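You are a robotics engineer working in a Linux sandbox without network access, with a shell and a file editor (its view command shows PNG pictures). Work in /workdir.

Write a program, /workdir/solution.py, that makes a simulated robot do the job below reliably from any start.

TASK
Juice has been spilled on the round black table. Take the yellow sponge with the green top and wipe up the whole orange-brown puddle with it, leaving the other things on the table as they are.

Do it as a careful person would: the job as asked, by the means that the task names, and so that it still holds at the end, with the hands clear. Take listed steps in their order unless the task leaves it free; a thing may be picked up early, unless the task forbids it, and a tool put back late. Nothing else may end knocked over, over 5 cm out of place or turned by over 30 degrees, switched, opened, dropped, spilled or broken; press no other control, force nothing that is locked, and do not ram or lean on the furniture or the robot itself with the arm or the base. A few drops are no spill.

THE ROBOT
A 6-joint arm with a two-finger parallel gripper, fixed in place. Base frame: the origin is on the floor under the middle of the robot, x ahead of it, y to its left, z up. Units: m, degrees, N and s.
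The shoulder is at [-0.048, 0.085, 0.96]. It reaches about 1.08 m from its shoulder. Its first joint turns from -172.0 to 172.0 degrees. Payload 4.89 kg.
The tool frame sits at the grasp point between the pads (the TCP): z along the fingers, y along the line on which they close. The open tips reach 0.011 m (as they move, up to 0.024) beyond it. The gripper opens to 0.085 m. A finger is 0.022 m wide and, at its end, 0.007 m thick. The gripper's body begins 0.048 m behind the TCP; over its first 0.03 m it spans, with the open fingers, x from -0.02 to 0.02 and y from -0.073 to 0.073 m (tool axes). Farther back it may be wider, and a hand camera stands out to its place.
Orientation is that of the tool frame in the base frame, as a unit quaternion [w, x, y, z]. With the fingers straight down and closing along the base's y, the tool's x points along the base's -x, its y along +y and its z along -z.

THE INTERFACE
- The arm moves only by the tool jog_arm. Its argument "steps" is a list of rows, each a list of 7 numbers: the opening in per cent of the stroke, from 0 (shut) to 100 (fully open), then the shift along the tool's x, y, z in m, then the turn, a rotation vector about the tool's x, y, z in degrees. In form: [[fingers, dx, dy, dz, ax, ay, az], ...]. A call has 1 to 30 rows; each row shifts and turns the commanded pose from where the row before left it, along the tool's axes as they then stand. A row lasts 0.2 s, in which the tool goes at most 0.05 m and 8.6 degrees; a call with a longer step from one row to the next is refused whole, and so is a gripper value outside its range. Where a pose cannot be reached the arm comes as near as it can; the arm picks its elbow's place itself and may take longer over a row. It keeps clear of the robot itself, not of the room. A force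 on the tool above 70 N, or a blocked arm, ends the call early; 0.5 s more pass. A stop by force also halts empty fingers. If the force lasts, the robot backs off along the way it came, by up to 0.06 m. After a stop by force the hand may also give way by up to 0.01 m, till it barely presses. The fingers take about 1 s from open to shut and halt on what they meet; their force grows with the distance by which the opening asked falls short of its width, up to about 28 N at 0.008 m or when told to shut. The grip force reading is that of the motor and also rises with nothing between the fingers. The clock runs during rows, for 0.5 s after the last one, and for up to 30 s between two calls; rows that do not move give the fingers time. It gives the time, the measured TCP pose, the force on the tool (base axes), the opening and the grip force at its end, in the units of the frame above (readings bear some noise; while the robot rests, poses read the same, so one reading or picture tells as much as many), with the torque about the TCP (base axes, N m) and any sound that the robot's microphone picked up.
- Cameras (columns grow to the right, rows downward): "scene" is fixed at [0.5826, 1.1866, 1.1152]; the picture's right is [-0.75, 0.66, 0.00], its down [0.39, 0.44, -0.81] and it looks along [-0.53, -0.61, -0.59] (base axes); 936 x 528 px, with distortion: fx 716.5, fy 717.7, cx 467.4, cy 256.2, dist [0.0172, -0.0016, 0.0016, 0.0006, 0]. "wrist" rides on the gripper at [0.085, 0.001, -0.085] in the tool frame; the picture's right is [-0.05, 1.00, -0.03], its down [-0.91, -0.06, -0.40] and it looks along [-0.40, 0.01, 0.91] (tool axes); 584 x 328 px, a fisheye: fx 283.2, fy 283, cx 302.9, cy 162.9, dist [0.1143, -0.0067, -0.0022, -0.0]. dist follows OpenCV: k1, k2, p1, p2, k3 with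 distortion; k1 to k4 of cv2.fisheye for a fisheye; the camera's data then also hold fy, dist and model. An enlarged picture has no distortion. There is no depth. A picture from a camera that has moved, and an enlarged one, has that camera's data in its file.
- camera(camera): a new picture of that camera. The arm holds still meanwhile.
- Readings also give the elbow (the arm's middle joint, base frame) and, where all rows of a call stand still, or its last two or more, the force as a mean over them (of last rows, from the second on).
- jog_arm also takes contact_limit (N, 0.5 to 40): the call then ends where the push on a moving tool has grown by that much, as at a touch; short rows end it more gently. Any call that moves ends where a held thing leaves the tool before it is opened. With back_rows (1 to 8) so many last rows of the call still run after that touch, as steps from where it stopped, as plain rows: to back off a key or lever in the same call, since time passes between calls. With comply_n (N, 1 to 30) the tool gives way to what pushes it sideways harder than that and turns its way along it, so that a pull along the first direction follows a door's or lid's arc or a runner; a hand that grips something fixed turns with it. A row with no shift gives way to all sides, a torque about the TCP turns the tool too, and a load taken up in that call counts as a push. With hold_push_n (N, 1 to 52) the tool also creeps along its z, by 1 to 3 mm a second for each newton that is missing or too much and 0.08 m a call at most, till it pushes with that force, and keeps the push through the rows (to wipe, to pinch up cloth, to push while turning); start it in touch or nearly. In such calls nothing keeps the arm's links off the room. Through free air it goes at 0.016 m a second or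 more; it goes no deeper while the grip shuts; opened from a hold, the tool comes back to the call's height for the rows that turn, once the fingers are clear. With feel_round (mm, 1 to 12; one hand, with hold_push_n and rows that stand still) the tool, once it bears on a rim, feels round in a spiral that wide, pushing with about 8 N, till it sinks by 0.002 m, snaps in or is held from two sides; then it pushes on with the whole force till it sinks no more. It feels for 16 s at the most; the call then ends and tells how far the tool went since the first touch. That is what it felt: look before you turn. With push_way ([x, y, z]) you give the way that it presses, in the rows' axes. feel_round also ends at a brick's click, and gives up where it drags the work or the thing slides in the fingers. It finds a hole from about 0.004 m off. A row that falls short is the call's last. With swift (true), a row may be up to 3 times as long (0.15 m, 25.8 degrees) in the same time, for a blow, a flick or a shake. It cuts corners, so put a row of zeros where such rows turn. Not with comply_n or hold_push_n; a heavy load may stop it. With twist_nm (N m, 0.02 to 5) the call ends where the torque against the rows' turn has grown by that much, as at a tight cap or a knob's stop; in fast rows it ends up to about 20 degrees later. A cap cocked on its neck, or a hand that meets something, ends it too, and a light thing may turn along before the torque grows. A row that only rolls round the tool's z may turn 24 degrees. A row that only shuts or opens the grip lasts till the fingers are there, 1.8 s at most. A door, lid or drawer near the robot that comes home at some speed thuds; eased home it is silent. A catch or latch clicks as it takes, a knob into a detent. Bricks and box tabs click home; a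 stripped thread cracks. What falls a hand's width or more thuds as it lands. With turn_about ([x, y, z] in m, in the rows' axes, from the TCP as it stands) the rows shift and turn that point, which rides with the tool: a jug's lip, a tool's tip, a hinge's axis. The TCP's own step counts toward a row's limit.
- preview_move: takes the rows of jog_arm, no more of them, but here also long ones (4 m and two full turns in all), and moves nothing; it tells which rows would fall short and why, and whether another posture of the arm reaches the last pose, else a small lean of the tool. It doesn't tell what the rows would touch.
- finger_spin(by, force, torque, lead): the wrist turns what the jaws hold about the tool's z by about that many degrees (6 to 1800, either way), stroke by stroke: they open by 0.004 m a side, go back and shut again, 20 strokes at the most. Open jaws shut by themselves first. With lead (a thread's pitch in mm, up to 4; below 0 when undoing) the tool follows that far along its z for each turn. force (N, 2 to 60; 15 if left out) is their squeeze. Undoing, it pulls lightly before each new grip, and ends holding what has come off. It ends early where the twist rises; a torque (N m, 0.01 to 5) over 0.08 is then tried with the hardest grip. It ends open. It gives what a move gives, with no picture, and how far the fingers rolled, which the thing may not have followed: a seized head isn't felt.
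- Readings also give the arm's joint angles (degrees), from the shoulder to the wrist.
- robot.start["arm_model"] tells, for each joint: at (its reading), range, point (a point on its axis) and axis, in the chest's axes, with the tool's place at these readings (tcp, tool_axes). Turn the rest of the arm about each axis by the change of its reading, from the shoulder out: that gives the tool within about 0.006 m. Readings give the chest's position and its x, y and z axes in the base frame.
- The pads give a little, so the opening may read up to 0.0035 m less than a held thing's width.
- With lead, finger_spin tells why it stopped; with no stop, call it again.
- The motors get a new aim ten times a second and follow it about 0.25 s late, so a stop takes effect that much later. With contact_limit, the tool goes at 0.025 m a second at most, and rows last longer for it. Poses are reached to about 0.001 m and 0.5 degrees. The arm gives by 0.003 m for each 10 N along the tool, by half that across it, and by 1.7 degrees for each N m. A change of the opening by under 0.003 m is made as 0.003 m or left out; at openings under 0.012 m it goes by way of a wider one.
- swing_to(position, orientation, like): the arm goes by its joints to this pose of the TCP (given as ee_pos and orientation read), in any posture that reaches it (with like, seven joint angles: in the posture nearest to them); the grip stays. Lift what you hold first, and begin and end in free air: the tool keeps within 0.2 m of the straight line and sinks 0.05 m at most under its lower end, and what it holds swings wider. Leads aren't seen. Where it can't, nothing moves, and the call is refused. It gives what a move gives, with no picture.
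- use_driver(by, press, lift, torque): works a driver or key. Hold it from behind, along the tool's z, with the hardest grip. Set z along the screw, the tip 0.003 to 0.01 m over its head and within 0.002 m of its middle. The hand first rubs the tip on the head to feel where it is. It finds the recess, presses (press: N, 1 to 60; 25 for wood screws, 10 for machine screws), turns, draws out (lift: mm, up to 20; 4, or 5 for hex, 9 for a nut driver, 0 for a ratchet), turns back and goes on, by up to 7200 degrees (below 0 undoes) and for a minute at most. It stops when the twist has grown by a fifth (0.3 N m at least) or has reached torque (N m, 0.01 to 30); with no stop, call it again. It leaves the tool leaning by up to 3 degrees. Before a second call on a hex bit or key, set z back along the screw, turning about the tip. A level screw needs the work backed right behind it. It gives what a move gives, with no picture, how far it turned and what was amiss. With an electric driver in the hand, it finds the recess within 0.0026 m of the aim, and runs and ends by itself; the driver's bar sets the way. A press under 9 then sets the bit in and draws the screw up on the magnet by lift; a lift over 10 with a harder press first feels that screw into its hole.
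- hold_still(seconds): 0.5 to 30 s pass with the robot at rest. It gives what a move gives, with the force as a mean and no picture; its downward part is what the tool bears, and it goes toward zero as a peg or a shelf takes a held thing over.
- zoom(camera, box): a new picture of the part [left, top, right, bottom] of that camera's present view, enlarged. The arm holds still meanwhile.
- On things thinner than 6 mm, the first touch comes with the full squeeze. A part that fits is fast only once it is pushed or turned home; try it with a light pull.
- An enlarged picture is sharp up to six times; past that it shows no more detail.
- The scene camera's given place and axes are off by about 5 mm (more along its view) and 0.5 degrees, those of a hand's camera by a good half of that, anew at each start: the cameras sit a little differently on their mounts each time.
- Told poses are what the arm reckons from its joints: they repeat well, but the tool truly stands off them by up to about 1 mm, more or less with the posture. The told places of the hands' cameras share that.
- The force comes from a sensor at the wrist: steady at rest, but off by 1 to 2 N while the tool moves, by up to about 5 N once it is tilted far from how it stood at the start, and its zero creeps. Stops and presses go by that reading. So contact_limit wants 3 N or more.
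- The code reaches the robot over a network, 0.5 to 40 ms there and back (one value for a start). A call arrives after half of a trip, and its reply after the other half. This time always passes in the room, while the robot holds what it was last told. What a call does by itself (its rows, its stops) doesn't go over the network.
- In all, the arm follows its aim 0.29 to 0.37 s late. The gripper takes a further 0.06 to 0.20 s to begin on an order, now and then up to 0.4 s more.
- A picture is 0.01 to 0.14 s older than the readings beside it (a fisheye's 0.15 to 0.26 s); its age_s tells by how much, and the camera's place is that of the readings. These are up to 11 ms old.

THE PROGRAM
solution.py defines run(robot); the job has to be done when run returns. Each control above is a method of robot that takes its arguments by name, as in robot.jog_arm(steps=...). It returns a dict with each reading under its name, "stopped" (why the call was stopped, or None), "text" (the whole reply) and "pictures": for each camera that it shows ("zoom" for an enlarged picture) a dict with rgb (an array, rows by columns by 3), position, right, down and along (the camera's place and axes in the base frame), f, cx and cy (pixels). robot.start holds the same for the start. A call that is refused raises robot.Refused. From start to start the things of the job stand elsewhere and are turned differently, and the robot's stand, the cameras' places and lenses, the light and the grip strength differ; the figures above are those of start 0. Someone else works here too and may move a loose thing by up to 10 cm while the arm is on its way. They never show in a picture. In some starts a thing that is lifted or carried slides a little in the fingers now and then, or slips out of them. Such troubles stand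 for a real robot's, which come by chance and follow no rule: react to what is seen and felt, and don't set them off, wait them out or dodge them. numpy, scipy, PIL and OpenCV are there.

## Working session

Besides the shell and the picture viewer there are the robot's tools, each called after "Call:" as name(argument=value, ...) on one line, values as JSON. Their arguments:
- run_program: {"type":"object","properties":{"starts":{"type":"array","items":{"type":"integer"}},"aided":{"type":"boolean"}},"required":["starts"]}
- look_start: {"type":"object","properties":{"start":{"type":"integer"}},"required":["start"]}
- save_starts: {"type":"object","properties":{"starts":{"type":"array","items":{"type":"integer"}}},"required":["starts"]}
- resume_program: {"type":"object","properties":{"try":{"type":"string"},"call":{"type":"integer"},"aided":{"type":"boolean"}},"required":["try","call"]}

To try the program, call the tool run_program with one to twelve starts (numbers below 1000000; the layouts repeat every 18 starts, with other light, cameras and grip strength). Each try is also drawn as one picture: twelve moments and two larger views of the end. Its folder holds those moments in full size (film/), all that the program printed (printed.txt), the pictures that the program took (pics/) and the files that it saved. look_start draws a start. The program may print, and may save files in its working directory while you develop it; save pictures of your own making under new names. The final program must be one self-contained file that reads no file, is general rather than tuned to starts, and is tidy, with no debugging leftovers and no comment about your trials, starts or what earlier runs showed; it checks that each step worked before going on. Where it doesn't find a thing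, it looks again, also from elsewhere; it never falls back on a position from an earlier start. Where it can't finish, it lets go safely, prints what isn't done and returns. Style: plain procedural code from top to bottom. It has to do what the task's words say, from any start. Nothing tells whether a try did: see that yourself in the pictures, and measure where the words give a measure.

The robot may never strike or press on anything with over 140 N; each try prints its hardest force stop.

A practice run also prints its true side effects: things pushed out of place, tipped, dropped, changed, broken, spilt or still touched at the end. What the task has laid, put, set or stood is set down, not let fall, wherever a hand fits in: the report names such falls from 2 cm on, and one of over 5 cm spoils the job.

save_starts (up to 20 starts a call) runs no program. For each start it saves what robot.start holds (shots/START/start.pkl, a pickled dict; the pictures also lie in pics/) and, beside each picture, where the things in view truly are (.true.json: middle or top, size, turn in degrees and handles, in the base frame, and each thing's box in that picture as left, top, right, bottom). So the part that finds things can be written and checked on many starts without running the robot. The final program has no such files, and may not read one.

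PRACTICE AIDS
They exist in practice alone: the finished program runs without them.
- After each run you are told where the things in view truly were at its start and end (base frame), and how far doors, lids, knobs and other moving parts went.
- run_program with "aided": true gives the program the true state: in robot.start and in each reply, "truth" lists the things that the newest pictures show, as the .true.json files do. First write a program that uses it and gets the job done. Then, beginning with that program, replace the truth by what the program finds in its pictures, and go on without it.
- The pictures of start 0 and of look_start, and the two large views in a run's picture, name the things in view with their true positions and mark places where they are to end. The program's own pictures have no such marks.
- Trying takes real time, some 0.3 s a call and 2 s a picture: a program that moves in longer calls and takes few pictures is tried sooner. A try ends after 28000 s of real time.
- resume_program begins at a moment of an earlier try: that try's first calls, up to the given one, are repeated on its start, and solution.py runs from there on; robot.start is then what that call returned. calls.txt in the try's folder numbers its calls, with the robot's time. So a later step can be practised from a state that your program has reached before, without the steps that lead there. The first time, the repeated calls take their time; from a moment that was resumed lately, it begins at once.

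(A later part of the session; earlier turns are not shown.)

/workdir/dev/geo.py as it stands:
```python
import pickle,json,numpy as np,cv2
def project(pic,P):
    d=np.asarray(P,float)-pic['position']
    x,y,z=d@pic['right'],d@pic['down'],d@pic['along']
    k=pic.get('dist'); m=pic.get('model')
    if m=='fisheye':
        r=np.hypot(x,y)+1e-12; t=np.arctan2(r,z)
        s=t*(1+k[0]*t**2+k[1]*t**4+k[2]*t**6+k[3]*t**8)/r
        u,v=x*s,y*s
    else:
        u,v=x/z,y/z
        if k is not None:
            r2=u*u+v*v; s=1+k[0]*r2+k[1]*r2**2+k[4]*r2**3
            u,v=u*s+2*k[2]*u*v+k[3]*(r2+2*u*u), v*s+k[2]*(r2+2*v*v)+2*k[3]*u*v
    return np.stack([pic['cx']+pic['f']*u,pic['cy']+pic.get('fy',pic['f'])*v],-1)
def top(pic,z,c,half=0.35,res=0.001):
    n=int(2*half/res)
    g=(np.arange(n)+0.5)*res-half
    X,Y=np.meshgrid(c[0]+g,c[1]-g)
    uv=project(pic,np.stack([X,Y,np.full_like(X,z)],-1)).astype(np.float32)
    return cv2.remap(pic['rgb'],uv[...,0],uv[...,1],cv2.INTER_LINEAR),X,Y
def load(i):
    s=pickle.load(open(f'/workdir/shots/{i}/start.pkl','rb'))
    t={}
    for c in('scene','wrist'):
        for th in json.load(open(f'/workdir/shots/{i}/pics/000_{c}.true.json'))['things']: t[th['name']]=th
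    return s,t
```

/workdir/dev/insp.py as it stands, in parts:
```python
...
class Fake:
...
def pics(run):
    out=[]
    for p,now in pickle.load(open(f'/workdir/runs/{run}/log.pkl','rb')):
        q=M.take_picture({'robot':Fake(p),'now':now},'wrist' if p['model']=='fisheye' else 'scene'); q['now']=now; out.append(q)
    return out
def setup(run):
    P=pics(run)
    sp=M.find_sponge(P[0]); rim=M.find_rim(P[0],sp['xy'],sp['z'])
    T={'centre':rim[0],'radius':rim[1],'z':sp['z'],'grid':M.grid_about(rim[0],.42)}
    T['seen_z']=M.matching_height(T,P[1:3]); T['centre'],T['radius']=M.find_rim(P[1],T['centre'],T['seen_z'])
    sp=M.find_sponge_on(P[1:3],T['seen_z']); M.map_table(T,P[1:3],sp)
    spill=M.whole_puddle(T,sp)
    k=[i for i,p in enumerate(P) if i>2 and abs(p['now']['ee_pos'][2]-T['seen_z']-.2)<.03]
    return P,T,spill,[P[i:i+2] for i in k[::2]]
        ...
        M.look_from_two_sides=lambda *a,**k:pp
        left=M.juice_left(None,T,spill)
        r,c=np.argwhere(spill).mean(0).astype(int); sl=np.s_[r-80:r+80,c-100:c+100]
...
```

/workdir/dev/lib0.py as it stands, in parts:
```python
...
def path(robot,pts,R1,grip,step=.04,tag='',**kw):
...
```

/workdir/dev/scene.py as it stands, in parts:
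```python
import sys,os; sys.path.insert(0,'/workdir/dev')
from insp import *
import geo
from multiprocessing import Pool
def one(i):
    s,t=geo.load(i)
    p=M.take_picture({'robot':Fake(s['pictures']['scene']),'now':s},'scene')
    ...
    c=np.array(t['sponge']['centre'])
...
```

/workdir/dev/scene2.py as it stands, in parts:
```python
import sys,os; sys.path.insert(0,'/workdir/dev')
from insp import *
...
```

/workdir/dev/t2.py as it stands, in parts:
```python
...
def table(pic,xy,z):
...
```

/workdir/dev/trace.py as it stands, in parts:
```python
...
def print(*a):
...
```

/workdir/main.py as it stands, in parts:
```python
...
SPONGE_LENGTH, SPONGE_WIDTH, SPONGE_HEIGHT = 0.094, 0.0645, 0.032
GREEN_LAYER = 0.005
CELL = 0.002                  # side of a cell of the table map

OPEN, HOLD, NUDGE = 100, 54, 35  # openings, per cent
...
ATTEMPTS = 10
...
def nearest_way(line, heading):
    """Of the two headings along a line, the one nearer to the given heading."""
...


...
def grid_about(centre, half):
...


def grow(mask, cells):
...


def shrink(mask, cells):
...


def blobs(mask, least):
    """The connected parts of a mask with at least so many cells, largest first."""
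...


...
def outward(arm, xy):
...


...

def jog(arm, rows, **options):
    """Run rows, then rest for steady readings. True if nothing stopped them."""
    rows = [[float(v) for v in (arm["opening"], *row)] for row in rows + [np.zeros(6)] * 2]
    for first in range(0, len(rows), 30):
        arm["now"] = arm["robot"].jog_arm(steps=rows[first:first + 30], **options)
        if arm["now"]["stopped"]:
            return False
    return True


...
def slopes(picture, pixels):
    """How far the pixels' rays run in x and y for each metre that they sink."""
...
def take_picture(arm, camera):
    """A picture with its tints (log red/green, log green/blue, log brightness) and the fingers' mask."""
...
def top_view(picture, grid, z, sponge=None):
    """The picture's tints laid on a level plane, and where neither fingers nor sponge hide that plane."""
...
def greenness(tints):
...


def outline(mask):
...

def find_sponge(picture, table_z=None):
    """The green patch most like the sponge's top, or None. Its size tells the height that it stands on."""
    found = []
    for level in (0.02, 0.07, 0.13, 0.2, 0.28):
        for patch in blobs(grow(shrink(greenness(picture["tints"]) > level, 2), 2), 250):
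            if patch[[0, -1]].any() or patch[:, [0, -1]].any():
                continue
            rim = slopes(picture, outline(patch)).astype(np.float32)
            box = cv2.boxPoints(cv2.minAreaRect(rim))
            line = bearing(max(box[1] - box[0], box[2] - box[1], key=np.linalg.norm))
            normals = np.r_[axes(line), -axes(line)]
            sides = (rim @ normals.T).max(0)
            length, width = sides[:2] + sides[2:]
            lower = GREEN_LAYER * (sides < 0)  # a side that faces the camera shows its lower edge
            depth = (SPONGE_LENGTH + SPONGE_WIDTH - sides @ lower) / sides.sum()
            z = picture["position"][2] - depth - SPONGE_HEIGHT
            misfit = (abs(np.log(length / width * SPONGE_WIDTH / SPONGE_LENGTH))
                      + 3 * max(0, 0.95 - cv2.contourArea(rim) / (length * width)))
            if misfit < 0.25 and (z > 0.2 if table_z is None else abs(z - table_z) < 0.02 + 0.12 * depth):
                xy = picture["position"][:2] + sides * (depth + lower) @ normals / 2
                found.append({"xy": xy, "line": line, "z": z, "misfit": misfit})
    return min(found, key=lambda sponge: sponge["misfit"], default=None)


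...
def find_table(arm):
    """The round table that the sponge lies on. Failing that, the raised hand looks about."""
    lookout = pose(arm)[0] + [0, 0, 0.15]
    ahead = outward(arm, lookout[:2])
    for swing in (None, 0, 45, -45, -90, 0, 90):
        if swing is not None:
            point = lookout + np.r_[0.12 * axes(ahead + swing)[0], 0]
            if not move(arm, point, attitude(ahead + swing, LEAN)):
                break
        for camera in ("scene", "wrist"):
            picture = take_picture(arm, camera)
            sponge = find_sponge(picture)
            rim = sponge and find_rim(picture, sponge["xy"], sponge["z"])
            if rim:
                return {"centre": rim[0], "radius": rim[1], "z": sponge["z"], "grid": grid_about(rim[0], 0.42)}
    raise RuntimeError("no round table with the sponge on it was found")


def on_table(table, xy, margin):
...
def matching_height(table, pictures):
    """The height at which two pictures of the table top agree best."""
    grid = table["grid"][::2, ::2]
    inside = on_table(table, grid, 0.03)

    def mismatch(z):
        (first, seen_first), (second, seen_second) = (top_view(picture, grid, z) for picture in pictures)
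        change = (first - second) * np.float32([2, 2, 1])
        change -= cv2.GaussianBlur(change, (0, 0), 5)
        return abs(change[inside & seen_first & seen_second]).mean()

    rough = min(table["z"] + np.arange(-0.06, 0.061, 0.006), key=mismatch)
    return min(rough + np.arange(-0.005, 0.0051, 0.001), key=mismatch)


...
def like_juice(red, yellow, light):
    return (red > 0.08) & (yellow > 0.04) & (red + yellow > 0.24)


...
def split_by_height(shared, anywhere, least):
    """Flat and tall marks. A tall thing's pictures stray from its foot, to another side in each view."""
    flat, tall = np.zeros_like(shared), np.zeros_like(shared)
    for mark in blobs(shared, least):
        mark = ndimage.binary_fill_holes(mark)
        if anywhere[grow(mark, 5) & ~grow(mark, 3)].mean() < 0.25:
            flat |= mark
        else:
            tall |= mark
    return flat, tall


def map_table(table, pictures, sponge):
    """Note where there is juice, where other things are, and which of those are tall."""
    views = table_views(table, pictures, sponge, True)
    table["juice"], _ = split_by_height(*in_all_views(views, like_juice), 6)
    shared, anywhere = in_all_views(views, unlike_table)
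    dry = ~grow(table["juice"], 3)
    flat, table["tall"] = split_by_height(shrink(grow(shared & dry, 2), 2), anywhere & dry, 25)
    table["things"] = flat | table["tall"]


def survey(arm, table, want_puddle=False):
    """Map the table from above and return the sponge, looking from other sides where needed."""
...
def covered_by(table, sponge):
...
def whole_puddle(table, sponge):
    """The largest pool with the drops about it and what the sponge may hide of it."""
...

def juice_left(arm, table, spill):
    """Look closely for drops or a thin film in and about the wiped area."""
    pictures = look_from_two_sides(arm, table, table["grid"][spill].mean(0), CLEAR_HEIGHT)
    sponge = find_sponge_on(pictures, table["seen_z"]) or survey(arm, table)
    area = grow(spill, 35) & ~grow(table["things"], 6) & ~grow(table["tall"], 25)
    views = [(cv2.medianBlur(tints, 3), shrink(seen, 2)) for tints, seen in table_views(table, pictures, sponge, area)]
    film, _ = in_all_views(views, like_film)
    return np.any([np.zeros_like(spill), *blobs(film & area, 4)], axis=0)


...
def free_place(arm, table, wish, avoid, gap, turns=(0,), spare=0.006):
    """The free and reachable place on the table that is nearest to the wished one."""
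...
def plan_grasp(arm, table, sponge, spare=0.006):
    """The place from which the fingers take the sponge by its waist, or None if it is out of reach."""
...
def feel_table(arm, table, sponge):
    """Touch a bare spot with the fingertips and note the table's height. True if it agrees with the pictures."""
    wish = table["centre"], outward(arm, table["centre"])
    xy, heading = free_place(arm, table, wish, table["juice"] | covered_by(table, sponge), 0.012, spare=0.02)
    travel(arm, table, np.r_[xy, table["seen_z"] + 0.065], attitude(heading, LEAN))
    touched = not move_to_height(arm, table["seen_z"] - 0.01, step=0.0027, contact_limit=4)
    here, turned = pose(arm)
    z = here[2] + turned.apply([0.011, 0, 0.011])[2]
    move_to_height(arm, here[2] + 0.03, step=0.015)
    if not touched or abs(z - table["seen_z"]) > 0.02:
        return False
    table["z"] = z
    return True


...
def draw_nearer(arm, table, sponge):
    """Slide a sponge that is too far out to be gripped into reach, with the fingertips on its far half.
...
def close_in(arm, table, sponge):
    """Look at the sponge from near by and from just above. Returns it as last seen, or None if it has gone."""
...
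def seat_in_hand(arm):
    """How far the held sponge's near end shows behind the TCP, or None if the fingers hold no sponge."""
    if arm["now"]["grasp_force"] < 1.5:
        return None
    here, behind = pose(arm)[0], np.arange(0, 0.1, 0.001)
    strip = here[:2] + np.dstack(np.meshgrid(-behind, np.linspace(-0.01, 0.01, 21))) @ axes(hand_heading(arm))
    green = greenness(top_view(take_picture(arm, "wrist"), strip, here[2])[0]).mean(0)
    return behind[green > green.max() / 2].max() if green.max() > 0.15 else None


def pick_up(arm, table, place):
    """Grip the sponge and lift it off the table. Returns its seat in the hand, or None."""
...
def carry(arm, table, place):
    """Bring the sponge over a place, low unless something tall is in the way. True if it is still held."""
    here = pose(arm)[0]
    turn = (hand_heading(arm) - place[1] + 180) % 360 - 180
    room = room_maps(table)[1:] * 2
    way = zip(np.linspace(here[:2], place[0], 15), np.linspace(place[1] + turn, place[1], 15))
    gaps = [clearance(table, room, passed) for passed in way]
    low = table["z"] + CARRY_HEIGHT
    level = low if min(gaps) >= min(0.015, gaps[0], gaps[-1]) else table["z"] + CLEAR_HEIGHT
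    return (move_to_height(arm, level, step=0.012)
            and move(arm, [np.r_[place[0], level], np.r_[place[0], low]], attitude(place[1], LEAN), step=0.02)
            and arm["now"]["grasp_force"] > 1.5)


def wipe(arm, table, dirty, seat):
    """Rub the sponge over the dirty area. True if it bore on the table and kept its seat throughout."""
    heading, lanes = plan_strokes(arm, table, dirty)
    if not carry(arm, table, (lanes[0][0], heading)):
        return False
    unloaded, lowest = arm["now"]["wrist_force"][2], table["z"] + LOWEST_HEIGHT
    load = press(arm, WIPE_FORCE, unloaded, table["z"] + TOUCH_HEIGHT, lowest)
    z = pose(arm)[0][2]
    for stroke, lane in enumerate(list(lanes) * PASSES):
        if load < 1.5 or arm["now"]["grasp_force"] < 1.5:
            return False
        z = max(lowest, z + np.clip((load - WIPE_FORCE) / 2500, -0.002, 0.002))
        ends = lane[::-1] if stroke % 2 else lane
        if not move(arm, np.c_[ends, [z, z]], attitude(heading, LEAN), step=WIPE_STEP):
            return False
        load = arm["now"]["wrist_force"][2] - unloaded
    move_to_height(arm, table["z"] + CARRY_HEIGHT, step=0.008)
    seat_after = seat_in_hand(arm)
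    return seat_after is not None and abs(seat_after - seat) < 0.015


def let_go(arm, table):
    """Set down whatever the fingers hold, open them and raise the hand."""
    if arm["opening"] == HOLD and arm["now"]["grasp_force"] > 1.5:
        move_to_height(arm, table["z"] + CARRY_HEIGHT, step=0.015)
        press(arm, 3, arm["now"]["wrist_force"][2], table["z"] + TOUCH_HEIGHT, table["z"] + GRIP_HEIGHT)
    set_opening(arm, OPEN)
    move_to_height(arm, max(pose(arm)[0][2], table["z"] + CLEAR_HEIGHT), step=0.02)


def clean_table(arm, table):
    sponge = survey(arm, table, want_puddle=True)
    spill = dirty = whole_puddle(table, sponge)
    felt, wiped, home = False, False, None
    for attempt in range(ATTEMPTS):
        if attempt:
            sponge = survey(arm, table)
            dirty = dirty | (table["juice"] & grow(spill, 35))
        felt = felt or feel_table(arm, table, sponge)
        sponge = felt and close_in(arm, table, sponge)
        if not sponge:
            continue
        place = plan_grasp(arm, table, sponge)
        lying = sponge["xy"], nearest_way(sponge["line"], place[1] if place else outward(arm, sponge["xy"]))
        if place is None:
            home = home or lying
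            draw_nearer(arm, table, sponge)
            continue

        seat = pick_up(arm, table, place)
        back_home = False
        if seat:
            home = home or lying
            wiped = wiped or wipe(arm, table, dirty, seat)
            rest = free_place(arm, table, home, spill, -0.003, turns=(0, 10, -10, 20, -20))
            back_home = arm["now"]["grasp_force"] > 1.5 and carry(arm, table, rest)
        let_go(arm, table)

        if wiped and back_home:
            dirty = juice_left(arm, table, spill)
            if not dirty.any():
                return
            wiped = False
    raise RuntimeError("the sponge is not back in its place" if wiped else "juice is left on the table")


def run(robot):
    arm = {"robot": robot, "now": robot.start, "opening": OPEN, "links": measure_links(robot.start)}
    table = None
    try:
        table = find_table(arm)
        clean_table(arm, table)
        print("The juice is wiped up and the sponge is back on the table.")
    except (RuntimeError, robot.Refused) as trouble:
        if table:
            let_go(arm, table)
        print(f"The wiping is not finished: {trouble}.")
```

View /workdir/pics/z.png

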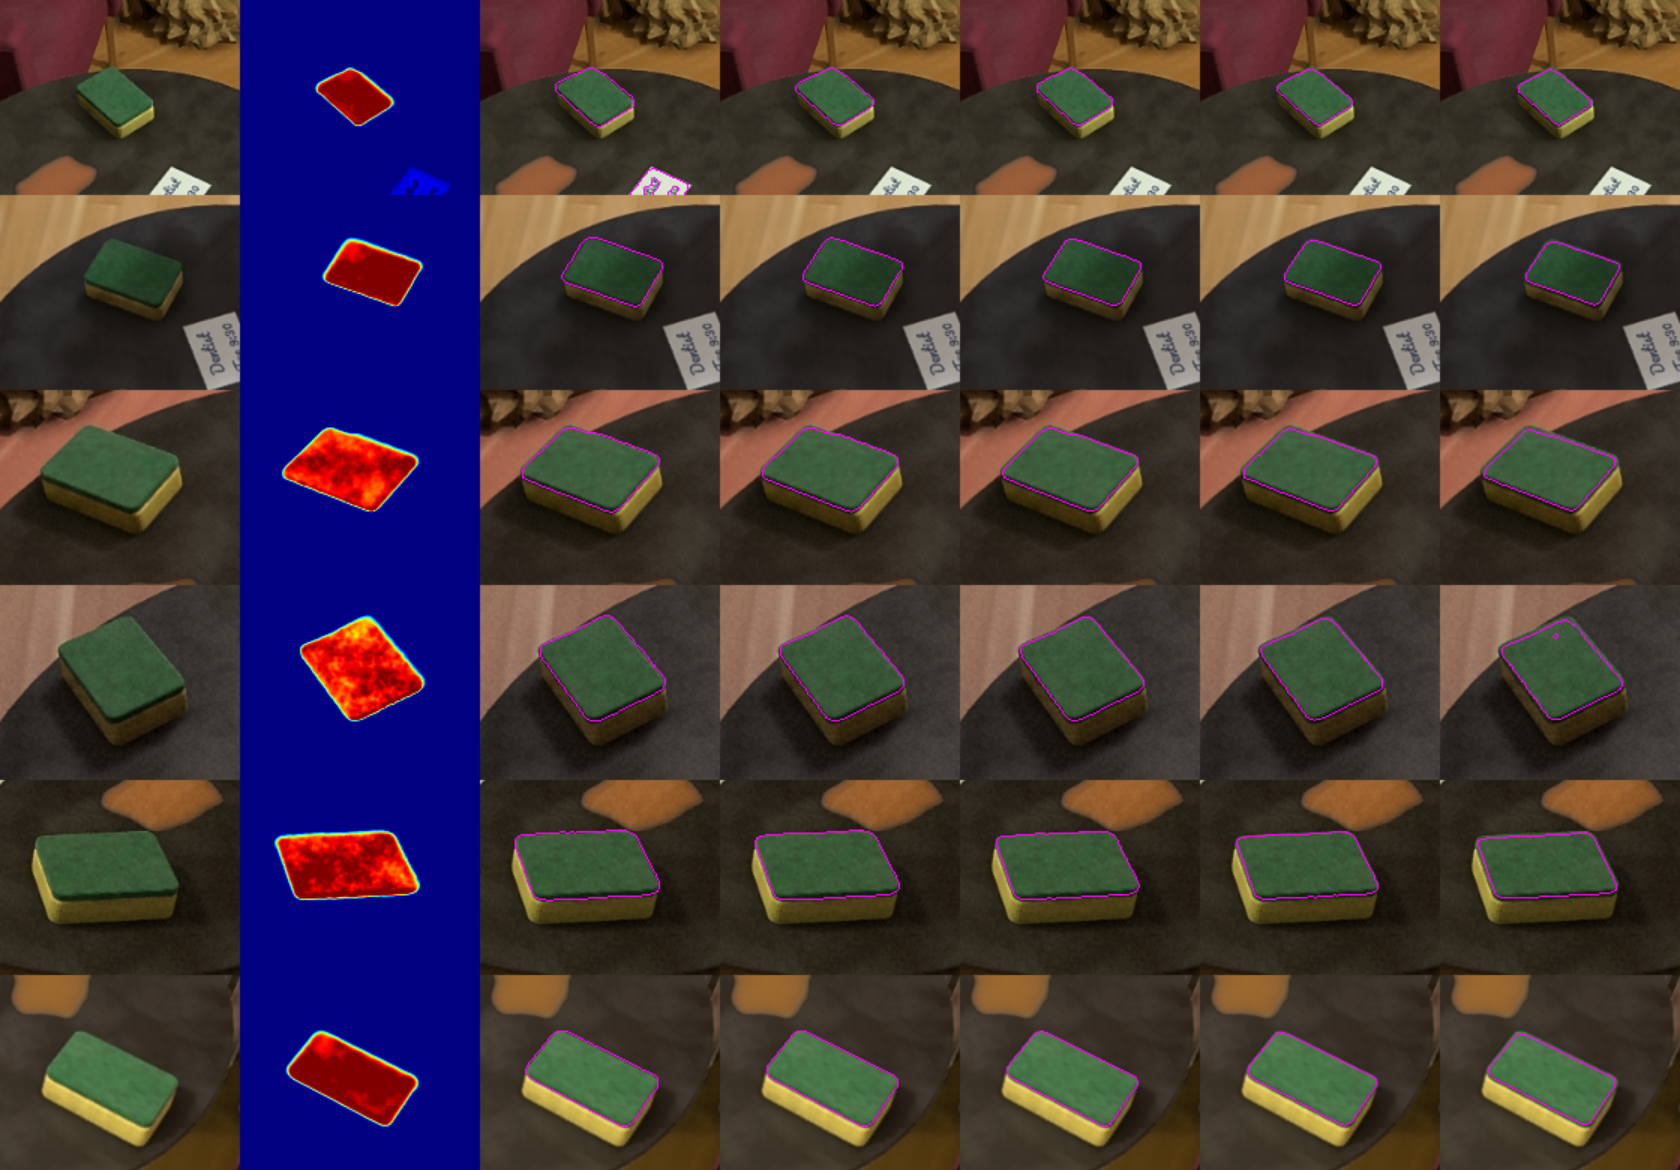

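```bash
cd /workdir && cat > dev/cand.py <<'E'
import sys,os; sys.path.insert(0,'/workdir/dev')
from insp import *
import geo
def cands(p):
    g=M.greenness(p['tints']); out=[]
    for level in (0.02,0.07,0.13,0.2,0.28):
        for patch in M.blobs(M.grow(M.shrink(g>level,2),2),250):
            if patch[[0,-1]].any() or patch[:,[0,-1]].any(): continue
            rim=M.slopes(p,M.outline(patch)).astype(np.float32)
            w,l=sorted(cv2.minAreaRect(rim)[1])
            mf=abs(np.log(l/w*M.SPONGE_WIDTH/M.SPONGE_LENGTH))+3*max(0,.95-cv2.contourArea(rim)/(l*w))
            if mf<.25:
                ring=M.grow(patch,8)&~M.grow(patch,4)
                out.append((np.median(g[patch]),np.median(g[patch])-np.median(g[ring]),level,np.median(p['tints'][patch][:,2])))
    return out
A=[]
for i in sorted(int(x) for x in os.listdir('shots')):
    s,t=geo.load(i)
    for cam in('scene','wrist'):
        A+=[(*c,f'{i}{cam}') for c in cands(M.take_picture({'robot':Fake(s['pictures'][cam]),'now':s},cam))]
for run in os.listdir('runs'):
    if run[:3] in('009','011','012'):
        for k,p in enumerate(pics(run)[:9]):
            if p['now']['grasp_force']<1.5: A+=[(*c,f'{run}:{k}') for c in cands(p)]
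A.sort(); s=set()
print(len(A))
for a in A:
    if a[-1] not in s and len(s)<25: s.add(a[-1]); print(np.round(a[:4],2),a[-1])
print(np.percentile([a[1] for a in A],[0,.1,.2,.3,.5,1,5,50]).round(2))
E
python3 dev/cand.py; cat > dev/mh.py <<'E'
import sys,os; sys.path.insert(0,'/workdir/dev')
from insp import *
for run in sorted(os.listdir('runs')):
    if run[:3] in('009','011'):
        P,T,spill,ins=setup(run)
        grid=T['grid'][::2,::2]; inside=M.on_table(T,grid,.03)
        def mm(z):
            (a,sa),(b,sb)=(M.top_view(p,grid,z) for p in P[1:3]); c=(a-b)*np.float32([2,2,1]); c-=cv2.GaussianBlur(c,(0,0),5); return abs(c[inside&sa&sb]).mean()
        v=np.array([mm(T['seen_z']+d) for d in np.arange(-.16,.161,.02)]); print(run,(v/v[8]).round(2).tolist().__repr__().replace('0000000','')[:0],' '.join(f'{x:.2f}' for x in v/v[8]))
E
python3 dev/mh.py
```

```text
2090
[0.03 0.05 0.02 5.2 ] 26scene
[0.04 0.1  0.02 5.39] 251scene
[0.04 0.09 0.02 5.32] 256scene
[0.04 0.04 0.02 5.37] 011_start20:0
[0.04 0.04 0.02 5.37] 20scene
[0.04 0.09 0.02 5.46] 223scene
[0.05 0.08 0.02 5.39] 215scene
[0.05 0.09 0.02 5.42] 009_start13:1
[0.05 0.08 0.02 5.46] 239scene
[0.05 0.08 0.02 5.34] 009_start13:2
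[0.06 0.09 0.02 5.33] 009_start11:1
[0.06 0.08 0.02 5.36] 29scene
[0.21 0.5  0.02 4.63] 7wrist
[0.23 0.47 0.02 4.41] 209wrist
[0.24 0.47 0.02 4.44] 237wrist
[0.25 0.55 0.02 4.27] 012_start7:3
[0.25 0.46 0.02 3.94] 012_start9:8
[0.26 0.5  0.02 4.23] 271scene
[0.26 0.41 0.02 4.51] 221wrist
[0.26 0.46 0.02 4.56] 215wrist
[0.26 0.49 0.2  4.25] 275scene
[0.28 0.32 0.02 4.21] 225scene
[0.28 0.47 0.02 3.79] 009_start9:4
[0.28 0.47 0.02 3.72] 012_start9:4
[0.29 0.49 0.02 4.35] 009_start1:8
[0.04 0.05 0.08 0.08 0.09 0.36 0.45 0.55]
009_start1  1.29 1.32 1.35 1.38 1.40 1.38 1.31 1.17 1.00 1.20 1.50 1.77 1.92 2.10 2.32 2.37 2.41
009_start11  1.25 1.29 1.32 1.34 1.34 1.34 1.28 1.16 1.00 1.16 1.41 1.64 1.79 1.95 2.11 2.18 2.22
009_start13  1.23 1.28 1.32 1.36 1.38 1.37 1.31 1.17 1.00 1.16 1.43 1.71 1.89 2.07 2.27 2.42 2.52
009_start14  1.49 1.55 1.57 1.59 1.59 1.54 1.42 1.23 1.00 1.27 1.62 1.92 2.10 2.30 2.51 2.65 2.73
009_start15  1.39 1.42 1.46 1.49 1.49 1.46 1.37 1.20 1.00 1.28 1.65 2.00 2.21 2.49 2.75 2.93 3.03
009_start16  1.53 1.58 1.62 1.63 1.62 1.57 1.45 1.23 1.00 1.22 1.57 1.92 2.11 2.31 2.52 2.65 2.73
009_start2  1.36 1.42 1.49 1.53 1.55 1.55 1.46 1.27 1.00 1.26 1.63 1.92 2.03 2.20 2.42 2.53 2.60
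009_start3  1.43 1.50 1.53 1.56 1.57 1.55 1.46 1.27 1.00 1.35 1.74 2.08 2.28 2.52 2.76 2.90 2.99
009_start4  1.33 1.38 1.43 1.46 1.46 1.45 1.37 1.21 1.00 1.26 1.66 2.02 2.22 2.45 2.71 2.82 2.86
009_start5  1.30 1.35 1.39 1.42 1.43 1.42 1.35 1.19 1.00 1.17 1.47 1.78 1.96 2.15 2.35 2.42 2.45
009_start7  1.25 1.29 1.34 1.36 1.37 1.37 1.31 1.18 1.00 1.24 1.55 1.88 2.12 2.34 2.53 2.63 2.71
009_start9  1.43 1.50 1.57 1.61 1.62 1.58 1.48 1.29 1.00 1.24 1.66 2.00 2.17 2.34 2.55 2.67 2.79
011_start20  1.63 1.69 1.72 1.75 1.75 1.70 1.57 1.31 1.00 1.25 1.64 2.07 2.29 2.51 2.74 2.94 3.01
011_start22  1.49 1.55 1.58 1.60 1.61 1.59 1.51 1.29 1.00 1.33 1.80 2.21 2.43 2.68 2.94 3.04 3.04
011_start24  1.42 1.48 1.52 1.55 1.58 1.56 1.46 1.26 1.00 1.29 1.72 2.08 2.30 2.50 2.68 2.79 2.86
011_start26  1.49 1.56 1.63 1.68 1.68 1.62 1.48 1.27 1.00 1.26 1.65 2.02 2.20 2.39 2.63 2.80 2.91
011_start27  1.48 1.53 1.59 1.63 1.62 1.58 1.45 1.24 1.00 1.28 1.65 1.98 2.14 2.36 2.57 2.70 2.79
011_start28  1.47 1.54 1.60 1.63 1.63 1.60 1.49 1.27 1.00 1.24 1.61 1.93 2.07 2.26 2.50 2.60 2.64
011_start30  1.60 1.66 1.69 1.72 1.73 1.68 1.54 1.30 1.00 1.32 1.76 2.15 2.38 2.62 2.83 2.96 3.03
011_start32  1.47 1.51 1.54 1.55 1.54 1.50 1.38 1.21 1.00 1.21 1.52 1.83 2.03 2.22 2.42 2.56 2.64
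011_start33  1.33 1.38 1.41 1.45 1.47 1.45 1.38 1.22 1.00 1.24 1.58 1.90 2.10 2.30 2.55 2.69 2.78
011_start35  1.50 1.55 1.60 1.65 1.67 1.66 1.55 1.31 1.00 1.28 1.71 2.10 2.31 2.53 2.79 2.93 3.00
011_start38  1.54 1.62 1.68 1.71 1.71 1.68 1.56 1.30 1.00 1.31 1.74 2.12 2.31 2.50 2.70 2.86 2.94
011_start51  1.52 1.57 1.61 1.66 1.68 1.65 1.55 1.32 1.00 1.34 1.79 2.23 2.50 2.76 2.99 3.10 3.20
```

```bash
cd /workdir && cp main.py dev/main_v2.py && python3 - <<'E'
s=open('main.py').read()
def rep(a,b):
    global s
    assert s.count(a)==1,a
    s=s.replace(a,b)
rep('''            if patch[[0, -1]].any() or patch[:, [0, -1]].any():
''','''            if patch[[0, -1]].any() or patch[:, [0, -1]].any() or np.median(green[patch]) < TRULY_GREEN:
''')
rep('''    found = []
    for level in (0.02, 0.07, 0.13, 0.2, 0.28):
        for patch in blobs(grow(shrink(greenness(picture["tints"]) > level, 2), 2), 250):
''','''    green, found = greenness(picture["tints"]), []
    for level in (0.02, 0.07, 0.13, 0.2, 0.28):
        for patch in blobs(grow(shrink(green > level, 2), 2), 250):
''')
rep('if green.max() > 0.15 else None','if green.max() > TRULY_GREEN else None')
rep('''GREEN_LAYER = 0.005
''','''GREEN_LAYER = 0.005           # thickness of the sponge's green top
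TRULY_GREEN = 0.14            # more greenness than a colour cast lends to white
''')
rep('np.arange(-0.06, 0.061, 0.006)','np.arange(-0.09, 0.091, 0.006)')
rep('(red > 0.08) & (yellow > 0.04) & (red + yellow > 0.24)','(red > 0.05) & (yellow > 0.04) & (red + yellow > 0.24)')
rep('.mean() < 0.25:','.mean() < 0.18:')
rep('''    dry = ~grow(table["juice"], 3)
''','''    dry = ~grow(table["juice"], 3) & ~grow(table["spill"], 10)
''')
rep('''                return {"centre": rim[0], "radius": rim[1], "z": sponge["z"], "grid": grid_about(rim[0], 0.42)}
''','''                grid = grid_about(rim[0], 0.42)
                return {"centre": rim[0], "radius": rim[1], "z": sponge["z"],
                        "grid": grid, "spill": np.zeros(grid.shape[:2], bool)}
''')
rep('''def juice_left(arm, table, spill):
    """Look closely for drops or a thin film in and about the wiped area."""
''','''def juice_left(arm, table):
    """Look closely for drops or a thin film about the spill, and see that the sponge lies on the table."""
    spill = table["spill"]
''')
rep('''    xy, heading = free_place(arm, table, wish, table["juice"] | covered_by(table, sponge), 0.012, spare=0.02)
''','''    taken = table["juice"] | table["spill"] | covered_by(table, sponge)
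    xy, heading = free_place(arm, table, wish, taken, 0.012, spare=0.02)
''')
a=s.index('def clean_table'); b=s.index('def run(robot)')
s=s[:a]+'''def clean_table(arm, table):
    """Wipe till no juice shows. Whenever a step fails, go on from a fresh look at the table."""
    sponge = survey(arm, table, want_puddle=True)
    table["spill"] = dirty = whole_puddle(table, sponge)
    wiped, home = False, None
    for attempt in range(ATTEMPTS):
        if attempt:
            sponge = survey(arm, table)
            dirty = dirty | (table["juice"] & grow(table["spill"], 35))
        sponge = feel_table(arm, table, sponge) and close_in(arm, table, sponge)
        if not sponge:
            continue
        place = plan_grasp(arm, table, sponge)
        lying = sponge["xy"], nearest_way(sponge["line"], place[1] if place else outward(arm, sponge["xy"]))
        if place is None:
            home = home or lying
            draw_nearer(arm, table, sponge)
            continue

        seat = pick_up(arm, table, place)
        back_home = False
        if seat:
            home = home or lying
            wiped = wiped or wipe(arm, table, dirty, seat)
            rest = free_place(arm, table, home, table["spill"], -0.003, turns=(0, 10, -10, 20, -20))
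            back_home = holding(arm) and carry(arm, table, rest)
        let_go(arm, table)

        if wiped and back_home:
            dirty = juice_left(arm, table)
            if not dirty.any():
                return
            wiped = False
    raise RuntimeError("the sponge is not back in its place" if wiped else "juice is left on the table")


'''+s[b:]
rep('''def jog(arm, rows, **options):''','''def holding(arm):
    return arm["opening"] == HOLD and arm["now"]["grasp_force"] > 1.5


def jog(arm, rows, **options):''')
rep('''    if arm["now"]["grasp_force"] < 1.5:
        return None''','''    if not holding(arm):
        return None''')
rep('''            and arm["now"]["grasp_force"] > 1.5)''','''            and holding(arm))''')
rep('''if load < 1.5 or arm["now"]["grasp_force"] < 1.5:''','''if load < 1.5 or not holding(arm):''')
rep('''    if arm["opening"] == HOLD and arm["now"]["grasp_force"] > 1.5:
        move_to''','''    if holding(arm):
        move_to''')
open('main.py','w').write(s)
t=open('dev/insp.py').read()
t=t.replace("'grid':M.grid_about(rim[0],.42)}","'grid':M.grid_about(rim[0],.42),'spill':np.zeros((420,420),bool)}").replace("spill=M.whole_puddle(T,sp)","T['spill']=spill=M.whole_puddle(T,sp)").replace("M.juice_left(None,T,spill)","M.juice_left(None,T)")
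open('dev/insp.py','w').write(t)
E
python3 dev/scene.py | head -2
cat > dev/marg2.py <<'E'
import sys,os; sys.path.insert(0,'/workdir/dev')
from insp import *
from scipy import ndimage
f0=M.split_by_height; L=[]
def sp(sh,an,least):
    L.append([(int(m.sum()),round(float(an[M.grow(m,5)&~M.grow(m,3)].mean()),2)) for m in map(ndimage.binary_fill_holes,M.blobs(sh,60))][:4]); return f0(sh,an,least)
M.split_by_height=sp
for run in sys.argv[1:]:
    L.clear(); setup(run); print(run,L)
E
python3 dev/marg2.py $(ls runs | grep -E "^(009|011)")
```

```text
failed []
138 [-0.034 -0.037 -0.039  0.   ] [0.053 0.021 0.029 0.208]
009_start1 [[(1550, 0.0), (908, 0.53), (450, 0.46), (205, 0.55)], [(1456, 0.55), (1378, 0.0), (753, 0.59), (191, 0.56)]]
009_start11 [[(1556, 0.0), (435, 0.48), (262, 0.49)], [(1566, 0.4), (1397, 0.0), (209, 0.56)]]
009_start13 [[(1411, 0.0), (183, 0.54)], [(1341, 0.51), (1309, 0.0), (193, 0.54)]]
009_start14 [[(1683, 0.0), (456, 0.44), (199, 0.86), (188, 0.44)], [(1535, 0.5), (1349, 0.0), (205, 0.57), (141, 0.88)]]
009_start15 [[(1628, 0.0), (229, 0.48)], [(1471, 0.46), (1344, 0.0), (222, 0.54)]]
009_start16 [[(1413, 0.0), (181, 0.56), (149, 0.35)], [(1429, 0.51), (1359, 0.0), (210, 0.54)]]
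009_start2 [[(1563, 0.0), (141, 0.57)], [(1446, 0.5), (1359, 0.0), (205, 0.4), (61, 0.48)]]
009_start3 [[(1542, 0.0), (329, 0.48)], [(1492, 0.48), (1330, 0.0), (192, 0.56)]]
009_start4 [[(1743, 0.0), (390, 0.49), (247, 0.45)], [(1600, 0.46), (1382, 0.0), (217, 0.56)]]
009_start5 [[(1588, 0.0), (329, 0.4), (166, 0.54)], [(1348, 0.49), (1329, 0.0), (192, 0.56)]]
009_start7 [[(1378, 0.0), (284, 0.4), (106, 0.43)], [(1529, 0.47), (1375, 0.0), (208, 0.55), (84, 0.5)]]
009_start9 [[(1545, 0.0), (162, 0.58), (136, 0.74)], [(1432, 0.51), (1351, 0.0), (238, 0.17), (93, 0.68)]]
011_start20 [[(1633, 0.0), (524, 0.72), (384, 0.45), (225, 0.57)], [(1394, 0.44), (1354, 0.0), (255, 0.71), (230, 0.5)]]
011_start22 [[(1641, 0.0), (440, 0.41), (359, 0.43)], [(1396, 0.45), (1355, 0.0), (365, 0.25)]]
011_start24 [[(1595, 0.0), (348, 0.44), (88, 0.28)], [(1509, 0.46), (1430, 0.0), (193, 0.6)]]
011_start26 [[(1742, 0.0), (358, 0.87), (346, 0.46), (168, 0.42)], [(1496, 0.49), (1399, 0.0), (381, 0.9), (202, 0.58)]]
011_start27 [[(1448, 0.0), (197, 0.52)], [(1445, 0.48), (1423, 0.0), (193, 0.56)]]
011_start28 [[(1623, 0.0), (288, 0.41)], [(1476, 0.46), (1382, 0.0), (209, 0.58)]]
011_start30 [[(1577, 0.0), (356, 0.46)], [(1389, 0.47), (1365, 0.0), (194, 0.58)]]
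011_start32 [[(1603, 0.0), (632, 0.41), (454, 0.31)], [(1510, 0.4), (1362, 0.0), (194, 0.62)]]
011_start33 [[(1630, 0.0), (404, 0.47), (209, 0.54), (192, 0.66)], [(1538, 0.47), (1342, 0.0), (206, 0.58), (197, 0.63)]]
011_start35 [[(1616, 0.0), (766, 0.49), (550, 0.5), (324, 0.38)], [(1580, 0.45), (1363, 0.0), (354, 0.66), (193, 0.55)]]
011_start38 [[(1705, 0.0), (406, 0.33), (104, 0.28)], [(1569, 0.39), (1368, 0.0), (321, 0.35)]]
011_start51 [[(1571, 0.0), (998, 0.43), (326, 0.57), (252, 0.51)], [(1426, 0.5), (1360, 0.0), (907, 0.5), (190, 0.57)]]
```

```bash
cd /workdir && sed -i 's/\.mean() < 0.18:/.mean() < 0.1:/' main.py && sed -n 1,45p main.py && echo ... && sed -n 240,470p main.py
```

```text
"""Wipe the spilt juice off the round table with the sponge.

The cameras map the table top and the fingertips feel its height. The hand
takes the sponge by its waist, leaning outward for reach, rubs it to and fro
over the puddle, puts it back and looks whether any juice is left.

A heading is the direction (degrees, base frame) in which the fingers lean.
A place is a pair of a point (x, y) and a heading.
"""
import cv2
import numpy as np
from scipy import ndimage
from scipy.spatial.transform import Rotation

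SPONGE_LENGTH, SPONGE_WIDTH, SPONGE_HEIGHT = 0.094, 0.0645, 0.032
GREEN_LAYER = 0.005           # thickness of the sponge's green top
TRULY_GREEN = 0.14            # more greenness than a colour cast lends to white
CELL = 0.002                  # side of a cell of the table map

OPEN, HOLD, NUDGE = 100, 54, 35  # openings, per cent
LEAN, NUDGE_LEAN, LOOK_LEAN = 22, 35, 10
GRIP_HEIGHT = 0.030           # heights of the TCP over the table
LOWEST_HEIGHT = 0.026
TOUCH_HEIGHT = 0.037
CARRY_HEIGHT = 0.052
CLEAR_HEIGHT = 0.20

WIPE_FORCE = 5.5
WIPE_STEP = 0.008             # way per row while wiping
PASSES = 5                    # strokes along each lane
ATTEMPTS = 10

# Ground plans (along, across the heading) of the sponge with the fingertips,
# and of the hand and its camera, which pass over flat things.
SOLE = np.array([(u, v) for u in np.linspace(-0.047, 0.047, 7) for v in np.linspace(-0.032, 0.032, 5)]
                + [(0, -0.05), (0, 0.05)])
HAND = np.array([(u, v) for u in np.linspace(-0.14, 0.06, 11) for v in (-0.03, 0, 0.03)]
                + [(u, v) for u in (-0.05, -0.025, 0) for v in (-0.075, -0.05, 0.05, 0.075)])


# ---------------------------------------------------------------- geometry

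def axes(heading):
    """Rows: the level unit vectors along and to the left of a heading."""
    c, s = np.cos(np.radians(heading)), np.sin(np.radians(heading))
...
    return pictures


# ---------------------------------------------------------- finding things

def sponge_corners(sponge, margin):
    half = np.array([SPONGE_LENGTH, SPONGE_WIDTH]) / 2 + margin
    return sponge["xy"] + (half * [(1, 1), (1, -1), (-1, -1), (-1, 1)]) @ axes(sponge["line"])


def greenness(tints):
    return np.minimum(-tints[..., 0], tints[..., 1])


def outline(mask):
    contours, _ = cv2.findContours(mask.astype(np.uint8), cv2.RETR_EXTERNAL, cv2.CHAIN_APPROX_NONE)
    return max(contours, key=len)[:, 0]


def find_sponge(picture, table_z=None):
    """The green patch most like the sponge's top, or None. Its size tells the height that it stands on."""
    green, found = greenness(picture["tints"]), []
    for level in (0.02, 0.07, 0.13, 0.2, 0.28):
        for patch in blobs(grow(shrink(green > level, 2), 2), 250):
            if patch[[0, -1]].any() or patch[:, [0, -1]].any() or np.median(green[patch]) < TRULY_GREEN:
                continue
            rim = slopes(picture, outline(patch)).astype(np.float32)
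            box = cv2.boxPoints(cv2.minAreaRect(rim))
            line = bearing(max(box[1] - box[0], box[2] - box[1], key=np.linalg.norm))
            normals = np.r_[axes(line), -axes(line)]
            sides = (rim @ normals.T).max(0)
            length, width = sides[:2] + sides[2:]
            lower = GREEN_LAYER * (sides < 0)  # a side that faces the camera shows its lower edge
            depth = (SPONGE_LENGTH + SPONGE_WIDTH - sides @ lower) / sides.sum()
            z = picture["position"][2] - depth - SPONGE_HEIGHT
            misfit = (abs(np.log(length / width * SPONGE_WIDTH / SPONGE_LENGTH))
                      + 3 * max(0, 0.95 - cv2.contourArea(rim) / (length * width)))
            if misfit < 0.25 and (z > 0.2 if table_z is None else abs(z - table_z) < 0.02 + 0.12 * depth):
                xy = picture["position"][:2] + sides * (depth + lower) @ normals / 2
                found.append({"xy": xy, "line": line, "z": z, "misfit": misfit})
    return min(found, key=lambda sponge: sponge["misfit"], default=None)


def find_sponge_on(pictures, z):
    """The sponge in the best of these pictures, placed on a table of known height, or None."""
    found = []
    for picture in pictures:
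        sponge = find_sponge(picture, z)
        if sponge:
            eye, above = picture["position"][:2], picture["position"][2] - SPONGE_HEIGHT
            found.append({**sponge, "z": z, "xy": eye + (sponge["xy"] - eye) * (above - z) / (above - sponge["z"])})
    return min(found, key=lambda sponge: sponge["misfit"], default=None)


def same_pose(seen, sponge):
    return (seen is not None and np.linalg.norm(seen["xy"] - sponge["xy"]) < 0.02
            and abs(nearest_way(seen["line"], sponge["line"]) - sponge["line"]) < 15)


def find_rim(picture, inside, z):
    """Centre and radius of the round edge that encloses a point at this height, or None."""
    grid = grid_about(inside, 0.64)
    tints, seen = top_view(picture, grid, z)
    dy, dx = np.gradient(cv2.GaussianBlur(tints * np.float32([2000, 2000, 1000]), (0, 0), 1.5), axis=(0, 1))
    edge = (cv2.Canny(dx.astype(np.int16), dy.astype(np.int16), 40, 80, L2gradient=True) > 0) & shrink(seen, 4)
    sine, cosine = (cv2.GaussianBlur(part.sum(-1), (0, 0), 3)[edge] for part in (2 * dx * dy, dx * dx - dy * dy))
    angles = np.arctan2(sine, cosine) / 2
    points, normals = grid[edge], np.c_[np.cos(angles), np.sin(angles)]
    peaks = []
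    for radius in np.arange(0.22, 0.38, 0.008):
        centres = np.r_[points + radius * normals, points - radius * normals]
        centres = centres[np.linalg.norm(centres - inside, axis=1) < radius]
        votes, xs, ys = np.histogram2d(*centres.T, bins=160, range=np.c_[inside - 0.4, inside + 0.4])
        votes = cv2.GaussianBlur(votes, (0, 0), 1.5)
        i, j = np.unravel_index(votes.argmax(), votes.shape)
        peaks.append((votes[i, j], radius, np.array([xs[i:i + 2].mean(), ys[j:j + 2].mean()])))
    _, radius, centre = max(peaks, key=lambda peak: peak[0])
    for tolerance in (0.012, 0.006, 0.004):
        spokes = np.linalg.norm(points - centre, axis=1)
        radial = abs(((points - centre) * normals).sum(1)) > 0.99 * spokes
        rim = points[radial & (abs(spokes - radius) < tolerance)]
        if len(rim) * CELL < 1.3 * radius:
            return None
        centre = np.linalg.lstsq(np.c_[2 * rim, np.ones(len(rim))], (rim ** 2).sum(1), rcond=None)[0][:2]
        radius = np.linalg.norm(rim - centre, axis=1).mean()
    return centre, radius


def find_table(arm):
    """The round table that the sponge lies on. Failing that, the raised hand looks about."""
    lookout = pose(arm)[0] + [0, 0, 0.15]
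    ahead = outward(arm, lookout[:2])
    for swing in (None, 0, 45, -45, -90, 0, 90):
        if swing is not None:
            point = lookout + np.r_[0.12 * axes(ahead + swing)[0], 0]
            if not move(arm, point, attitude(ahead + swing, LEAN)):
                break
        for camera in ("scene", "wrist"):
            picture = take_picture(arm, camera)
            sponge = find_sponge(picture)
            rim = sponge and find_rim(picture, sponge["xy"], sponge["z"])
            if rim:
                grid = grid_about(rim[0], 0.42)
                return {"centre": rim[0], "radius": rim[1], "z": sponge["z"],
                        "grid": grid, "spill": np.zeros(grid.shape[:2], bool)}
    raise RuntimeError("no round table with the sponge on it was found")


def on_table(table, xy, margin):
    return np.linalg.norm(xy - table["centre"], axis=-1) < table["radius"] - margin


def matching_height(table, pictures):
    """The height at which two pictures of the table top agree best."""
    grid = table["grid"][::2, ::2]
    inside = on_table(table, grid, 0.03)

    def mismatch(z):
        (first, seen_first), (second, seen_second) = (top_view(picture, grid, z) for picture in pictures)
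        change = (first - second) * np.float32([2, 2, 1])
        change -= cv2.GaussianBlur(change, (0, 0), 5)
        return abs(change[inside & seen_first & seen_second]).mean()

    rough = min(table["z"] + np.arange(-0.09, 0.091, 0.006), key=mismatch)
    return min(rough + np.arange(-0.005, 0.0051, 0.001), key=mismatch)


def table_views(table, pictures, sponge, area):
    """Top views whose tints are relative to the table's own within an area."""
    views = []
    for picture in pictures:
        tints, seen = top_view(picture, table["grid"], table["seen_z"], sponge)
        seen &= on_table(table, table["grid"], 0.012)
        views.append((tints - np.median(tints[seen & area], axis=0), seen))
    return views


def like_juice(red, yellow, light):
    return (red > 0.05) & (yellow > 0.04) & (red + yellow > 0.24)


def like_film(red, yellow, light):
    """Warmer than the table. So are the table's own mottles, but they are darker as well."""
    return (red > 0.04) & (yellow > 0.02) & (red + yellow > 0.11) & (light > -0.07)


def unlike_table(red, yellow, light):
    return (np.hypot(red, yellow) > 0.2) | (light > 0.8)


def in_all_views(views, test):
    """Cells that pass a test of their tints in every view that shows them, and in any."""
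    passed = np.any([seen & test(*cv2.split(tints)) for tints, seen in views], axis=0)
    failed = np.any([seen & ~test(*cv2.split(tints)) for tints, seen in views], axis=0)
    return passed & ~failed, passed


def split_by_height(shared, anywhere, least):
    """Flat and tall marks. A tall thing's pictures stray from its foot, to another side in each view."""
    flat, tall = np.zeros_like(shared), np.zeros_like(shared)
    for mark in blobs(shared, least):
        mark = ndimage.binary_fill_holes(mark)
        if anywhere[grow(mark, 5) & ~grow(mark, 3)].mean() < 0.1:
            flat |= mark
        else:
            tall |= mark
    return flat, tall


def map_table(table, pictures, sponge):
    """Note where there is juice, where other things are, and which of those are tall."""
    views = table_views(table, pictures, sponge, True)
    table["juice"], _ = split_by_height(*in_all_views(views, like_juice), 6)
    shared, anywhere = in_all_views(views, unlike_table)
    dry = ~grow(table["juice"], 3) & ~grow(table["spill"], 10)
    flat, table["tall"] = split_by_height(shrink(grow(shared & dry, 2), 2), anywhere & dry, 25)
    table["things"] = flat | table["tall"]


def survey(arm, table, want_puddle=False):
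    """Map the table from above and return the sponge, looking from other sides where needed."""
    for swing, height in ((0, 0.4), (25, 0.34), (-25, 0.34), (0, 0.28)):
        pictures = look_from_two_sides(arm, table, table["centre"], height, swing)
        table["seen_z"] = matching_height(table, pictures)
        rim = find_rim(pictures[0], table["centre"], table["seen_z"])
        sponge = find_sponge_on(pictures, table["seen_z"])
        if rim and sponge:
            table["centre"], table["radius"] = rim
            map_table(table, pictures, sponge)
            if not want_puddle or blobs(table["juice"], 100):
                return sponge
    raise RuntimeError("the puddle was not found" if sponge else "the sponge was not found lying on the table")


def covered_by(table, sponge):
    local = (table["grid"] - sponge["xy"]) @ axes(sponge["line"]).T
    return (abs(local) < [SPONGE_LENGTH / 2, SPONGE_WIDTH / 2]).all(-1)


def whole_puddle(table, sponge):
    """The largest pool with the drops about it and what the sponge may hide of it."""
    puddle = table["juice"] & grow(blobs(table["juice"], 1)[0], 30)
    under = covered_by(table, sponge) & grow(puddle, 25)
    return puddle | under if (puddle & grow(under, 5)).sum() > 30 else puddle


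def juice_left(arm, table):
    """Look closely for drops or a thin film about the spill, and see that the sponge lies on the table."""
    spill = table["spill"]
    pictures = look_from_two_sides(arm, table, table["grid"][spill].mean(0), CLEAR_HEIGHT)
    sponge = find_sponge_on(pictures, table["seen_z"]) or survey(arm, table)
    area = grow(spill, 35) & ~grow(table["things"], 6) & ~grow(table["tall"], 25)
    views = [(cv2.medianBlur(tints, 3), shrink(seen, 2)) for tints, seen in table_views(table, pictures, sponge, area)]
    film, _ = in_all_views(views, like_film)
    return np.any([np.zeros_like(spill), *blobs(film & area, 4)], axis=0)


# ---------------------------------------------------------------- planning

def room_maps(table, avoid=False):
    """Signed distances to what the sponge has to keep off, and to what the hand has to."""
    return [CELL * (ndimage.distance_transform_edt(~mask) - ndimage.distance_transform_edt(mask))
            if mask.any() else np.ones(mask.shape) for mask in (table["things"] | avoid, table["tall"])]


def clearance(table, room, place):
    gaps = []
    for plan, distances in zip((SOLE, HAND), room):
        cells = np.rint((place[0] + plan @ axes(place[1]) - table["grid"][0, 0]) / CELL).astype(int)
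        columns, rows = np.clip(cells, 0, len(distances) - 1).T
        gaps.append(distances[rows, columns].min())
```

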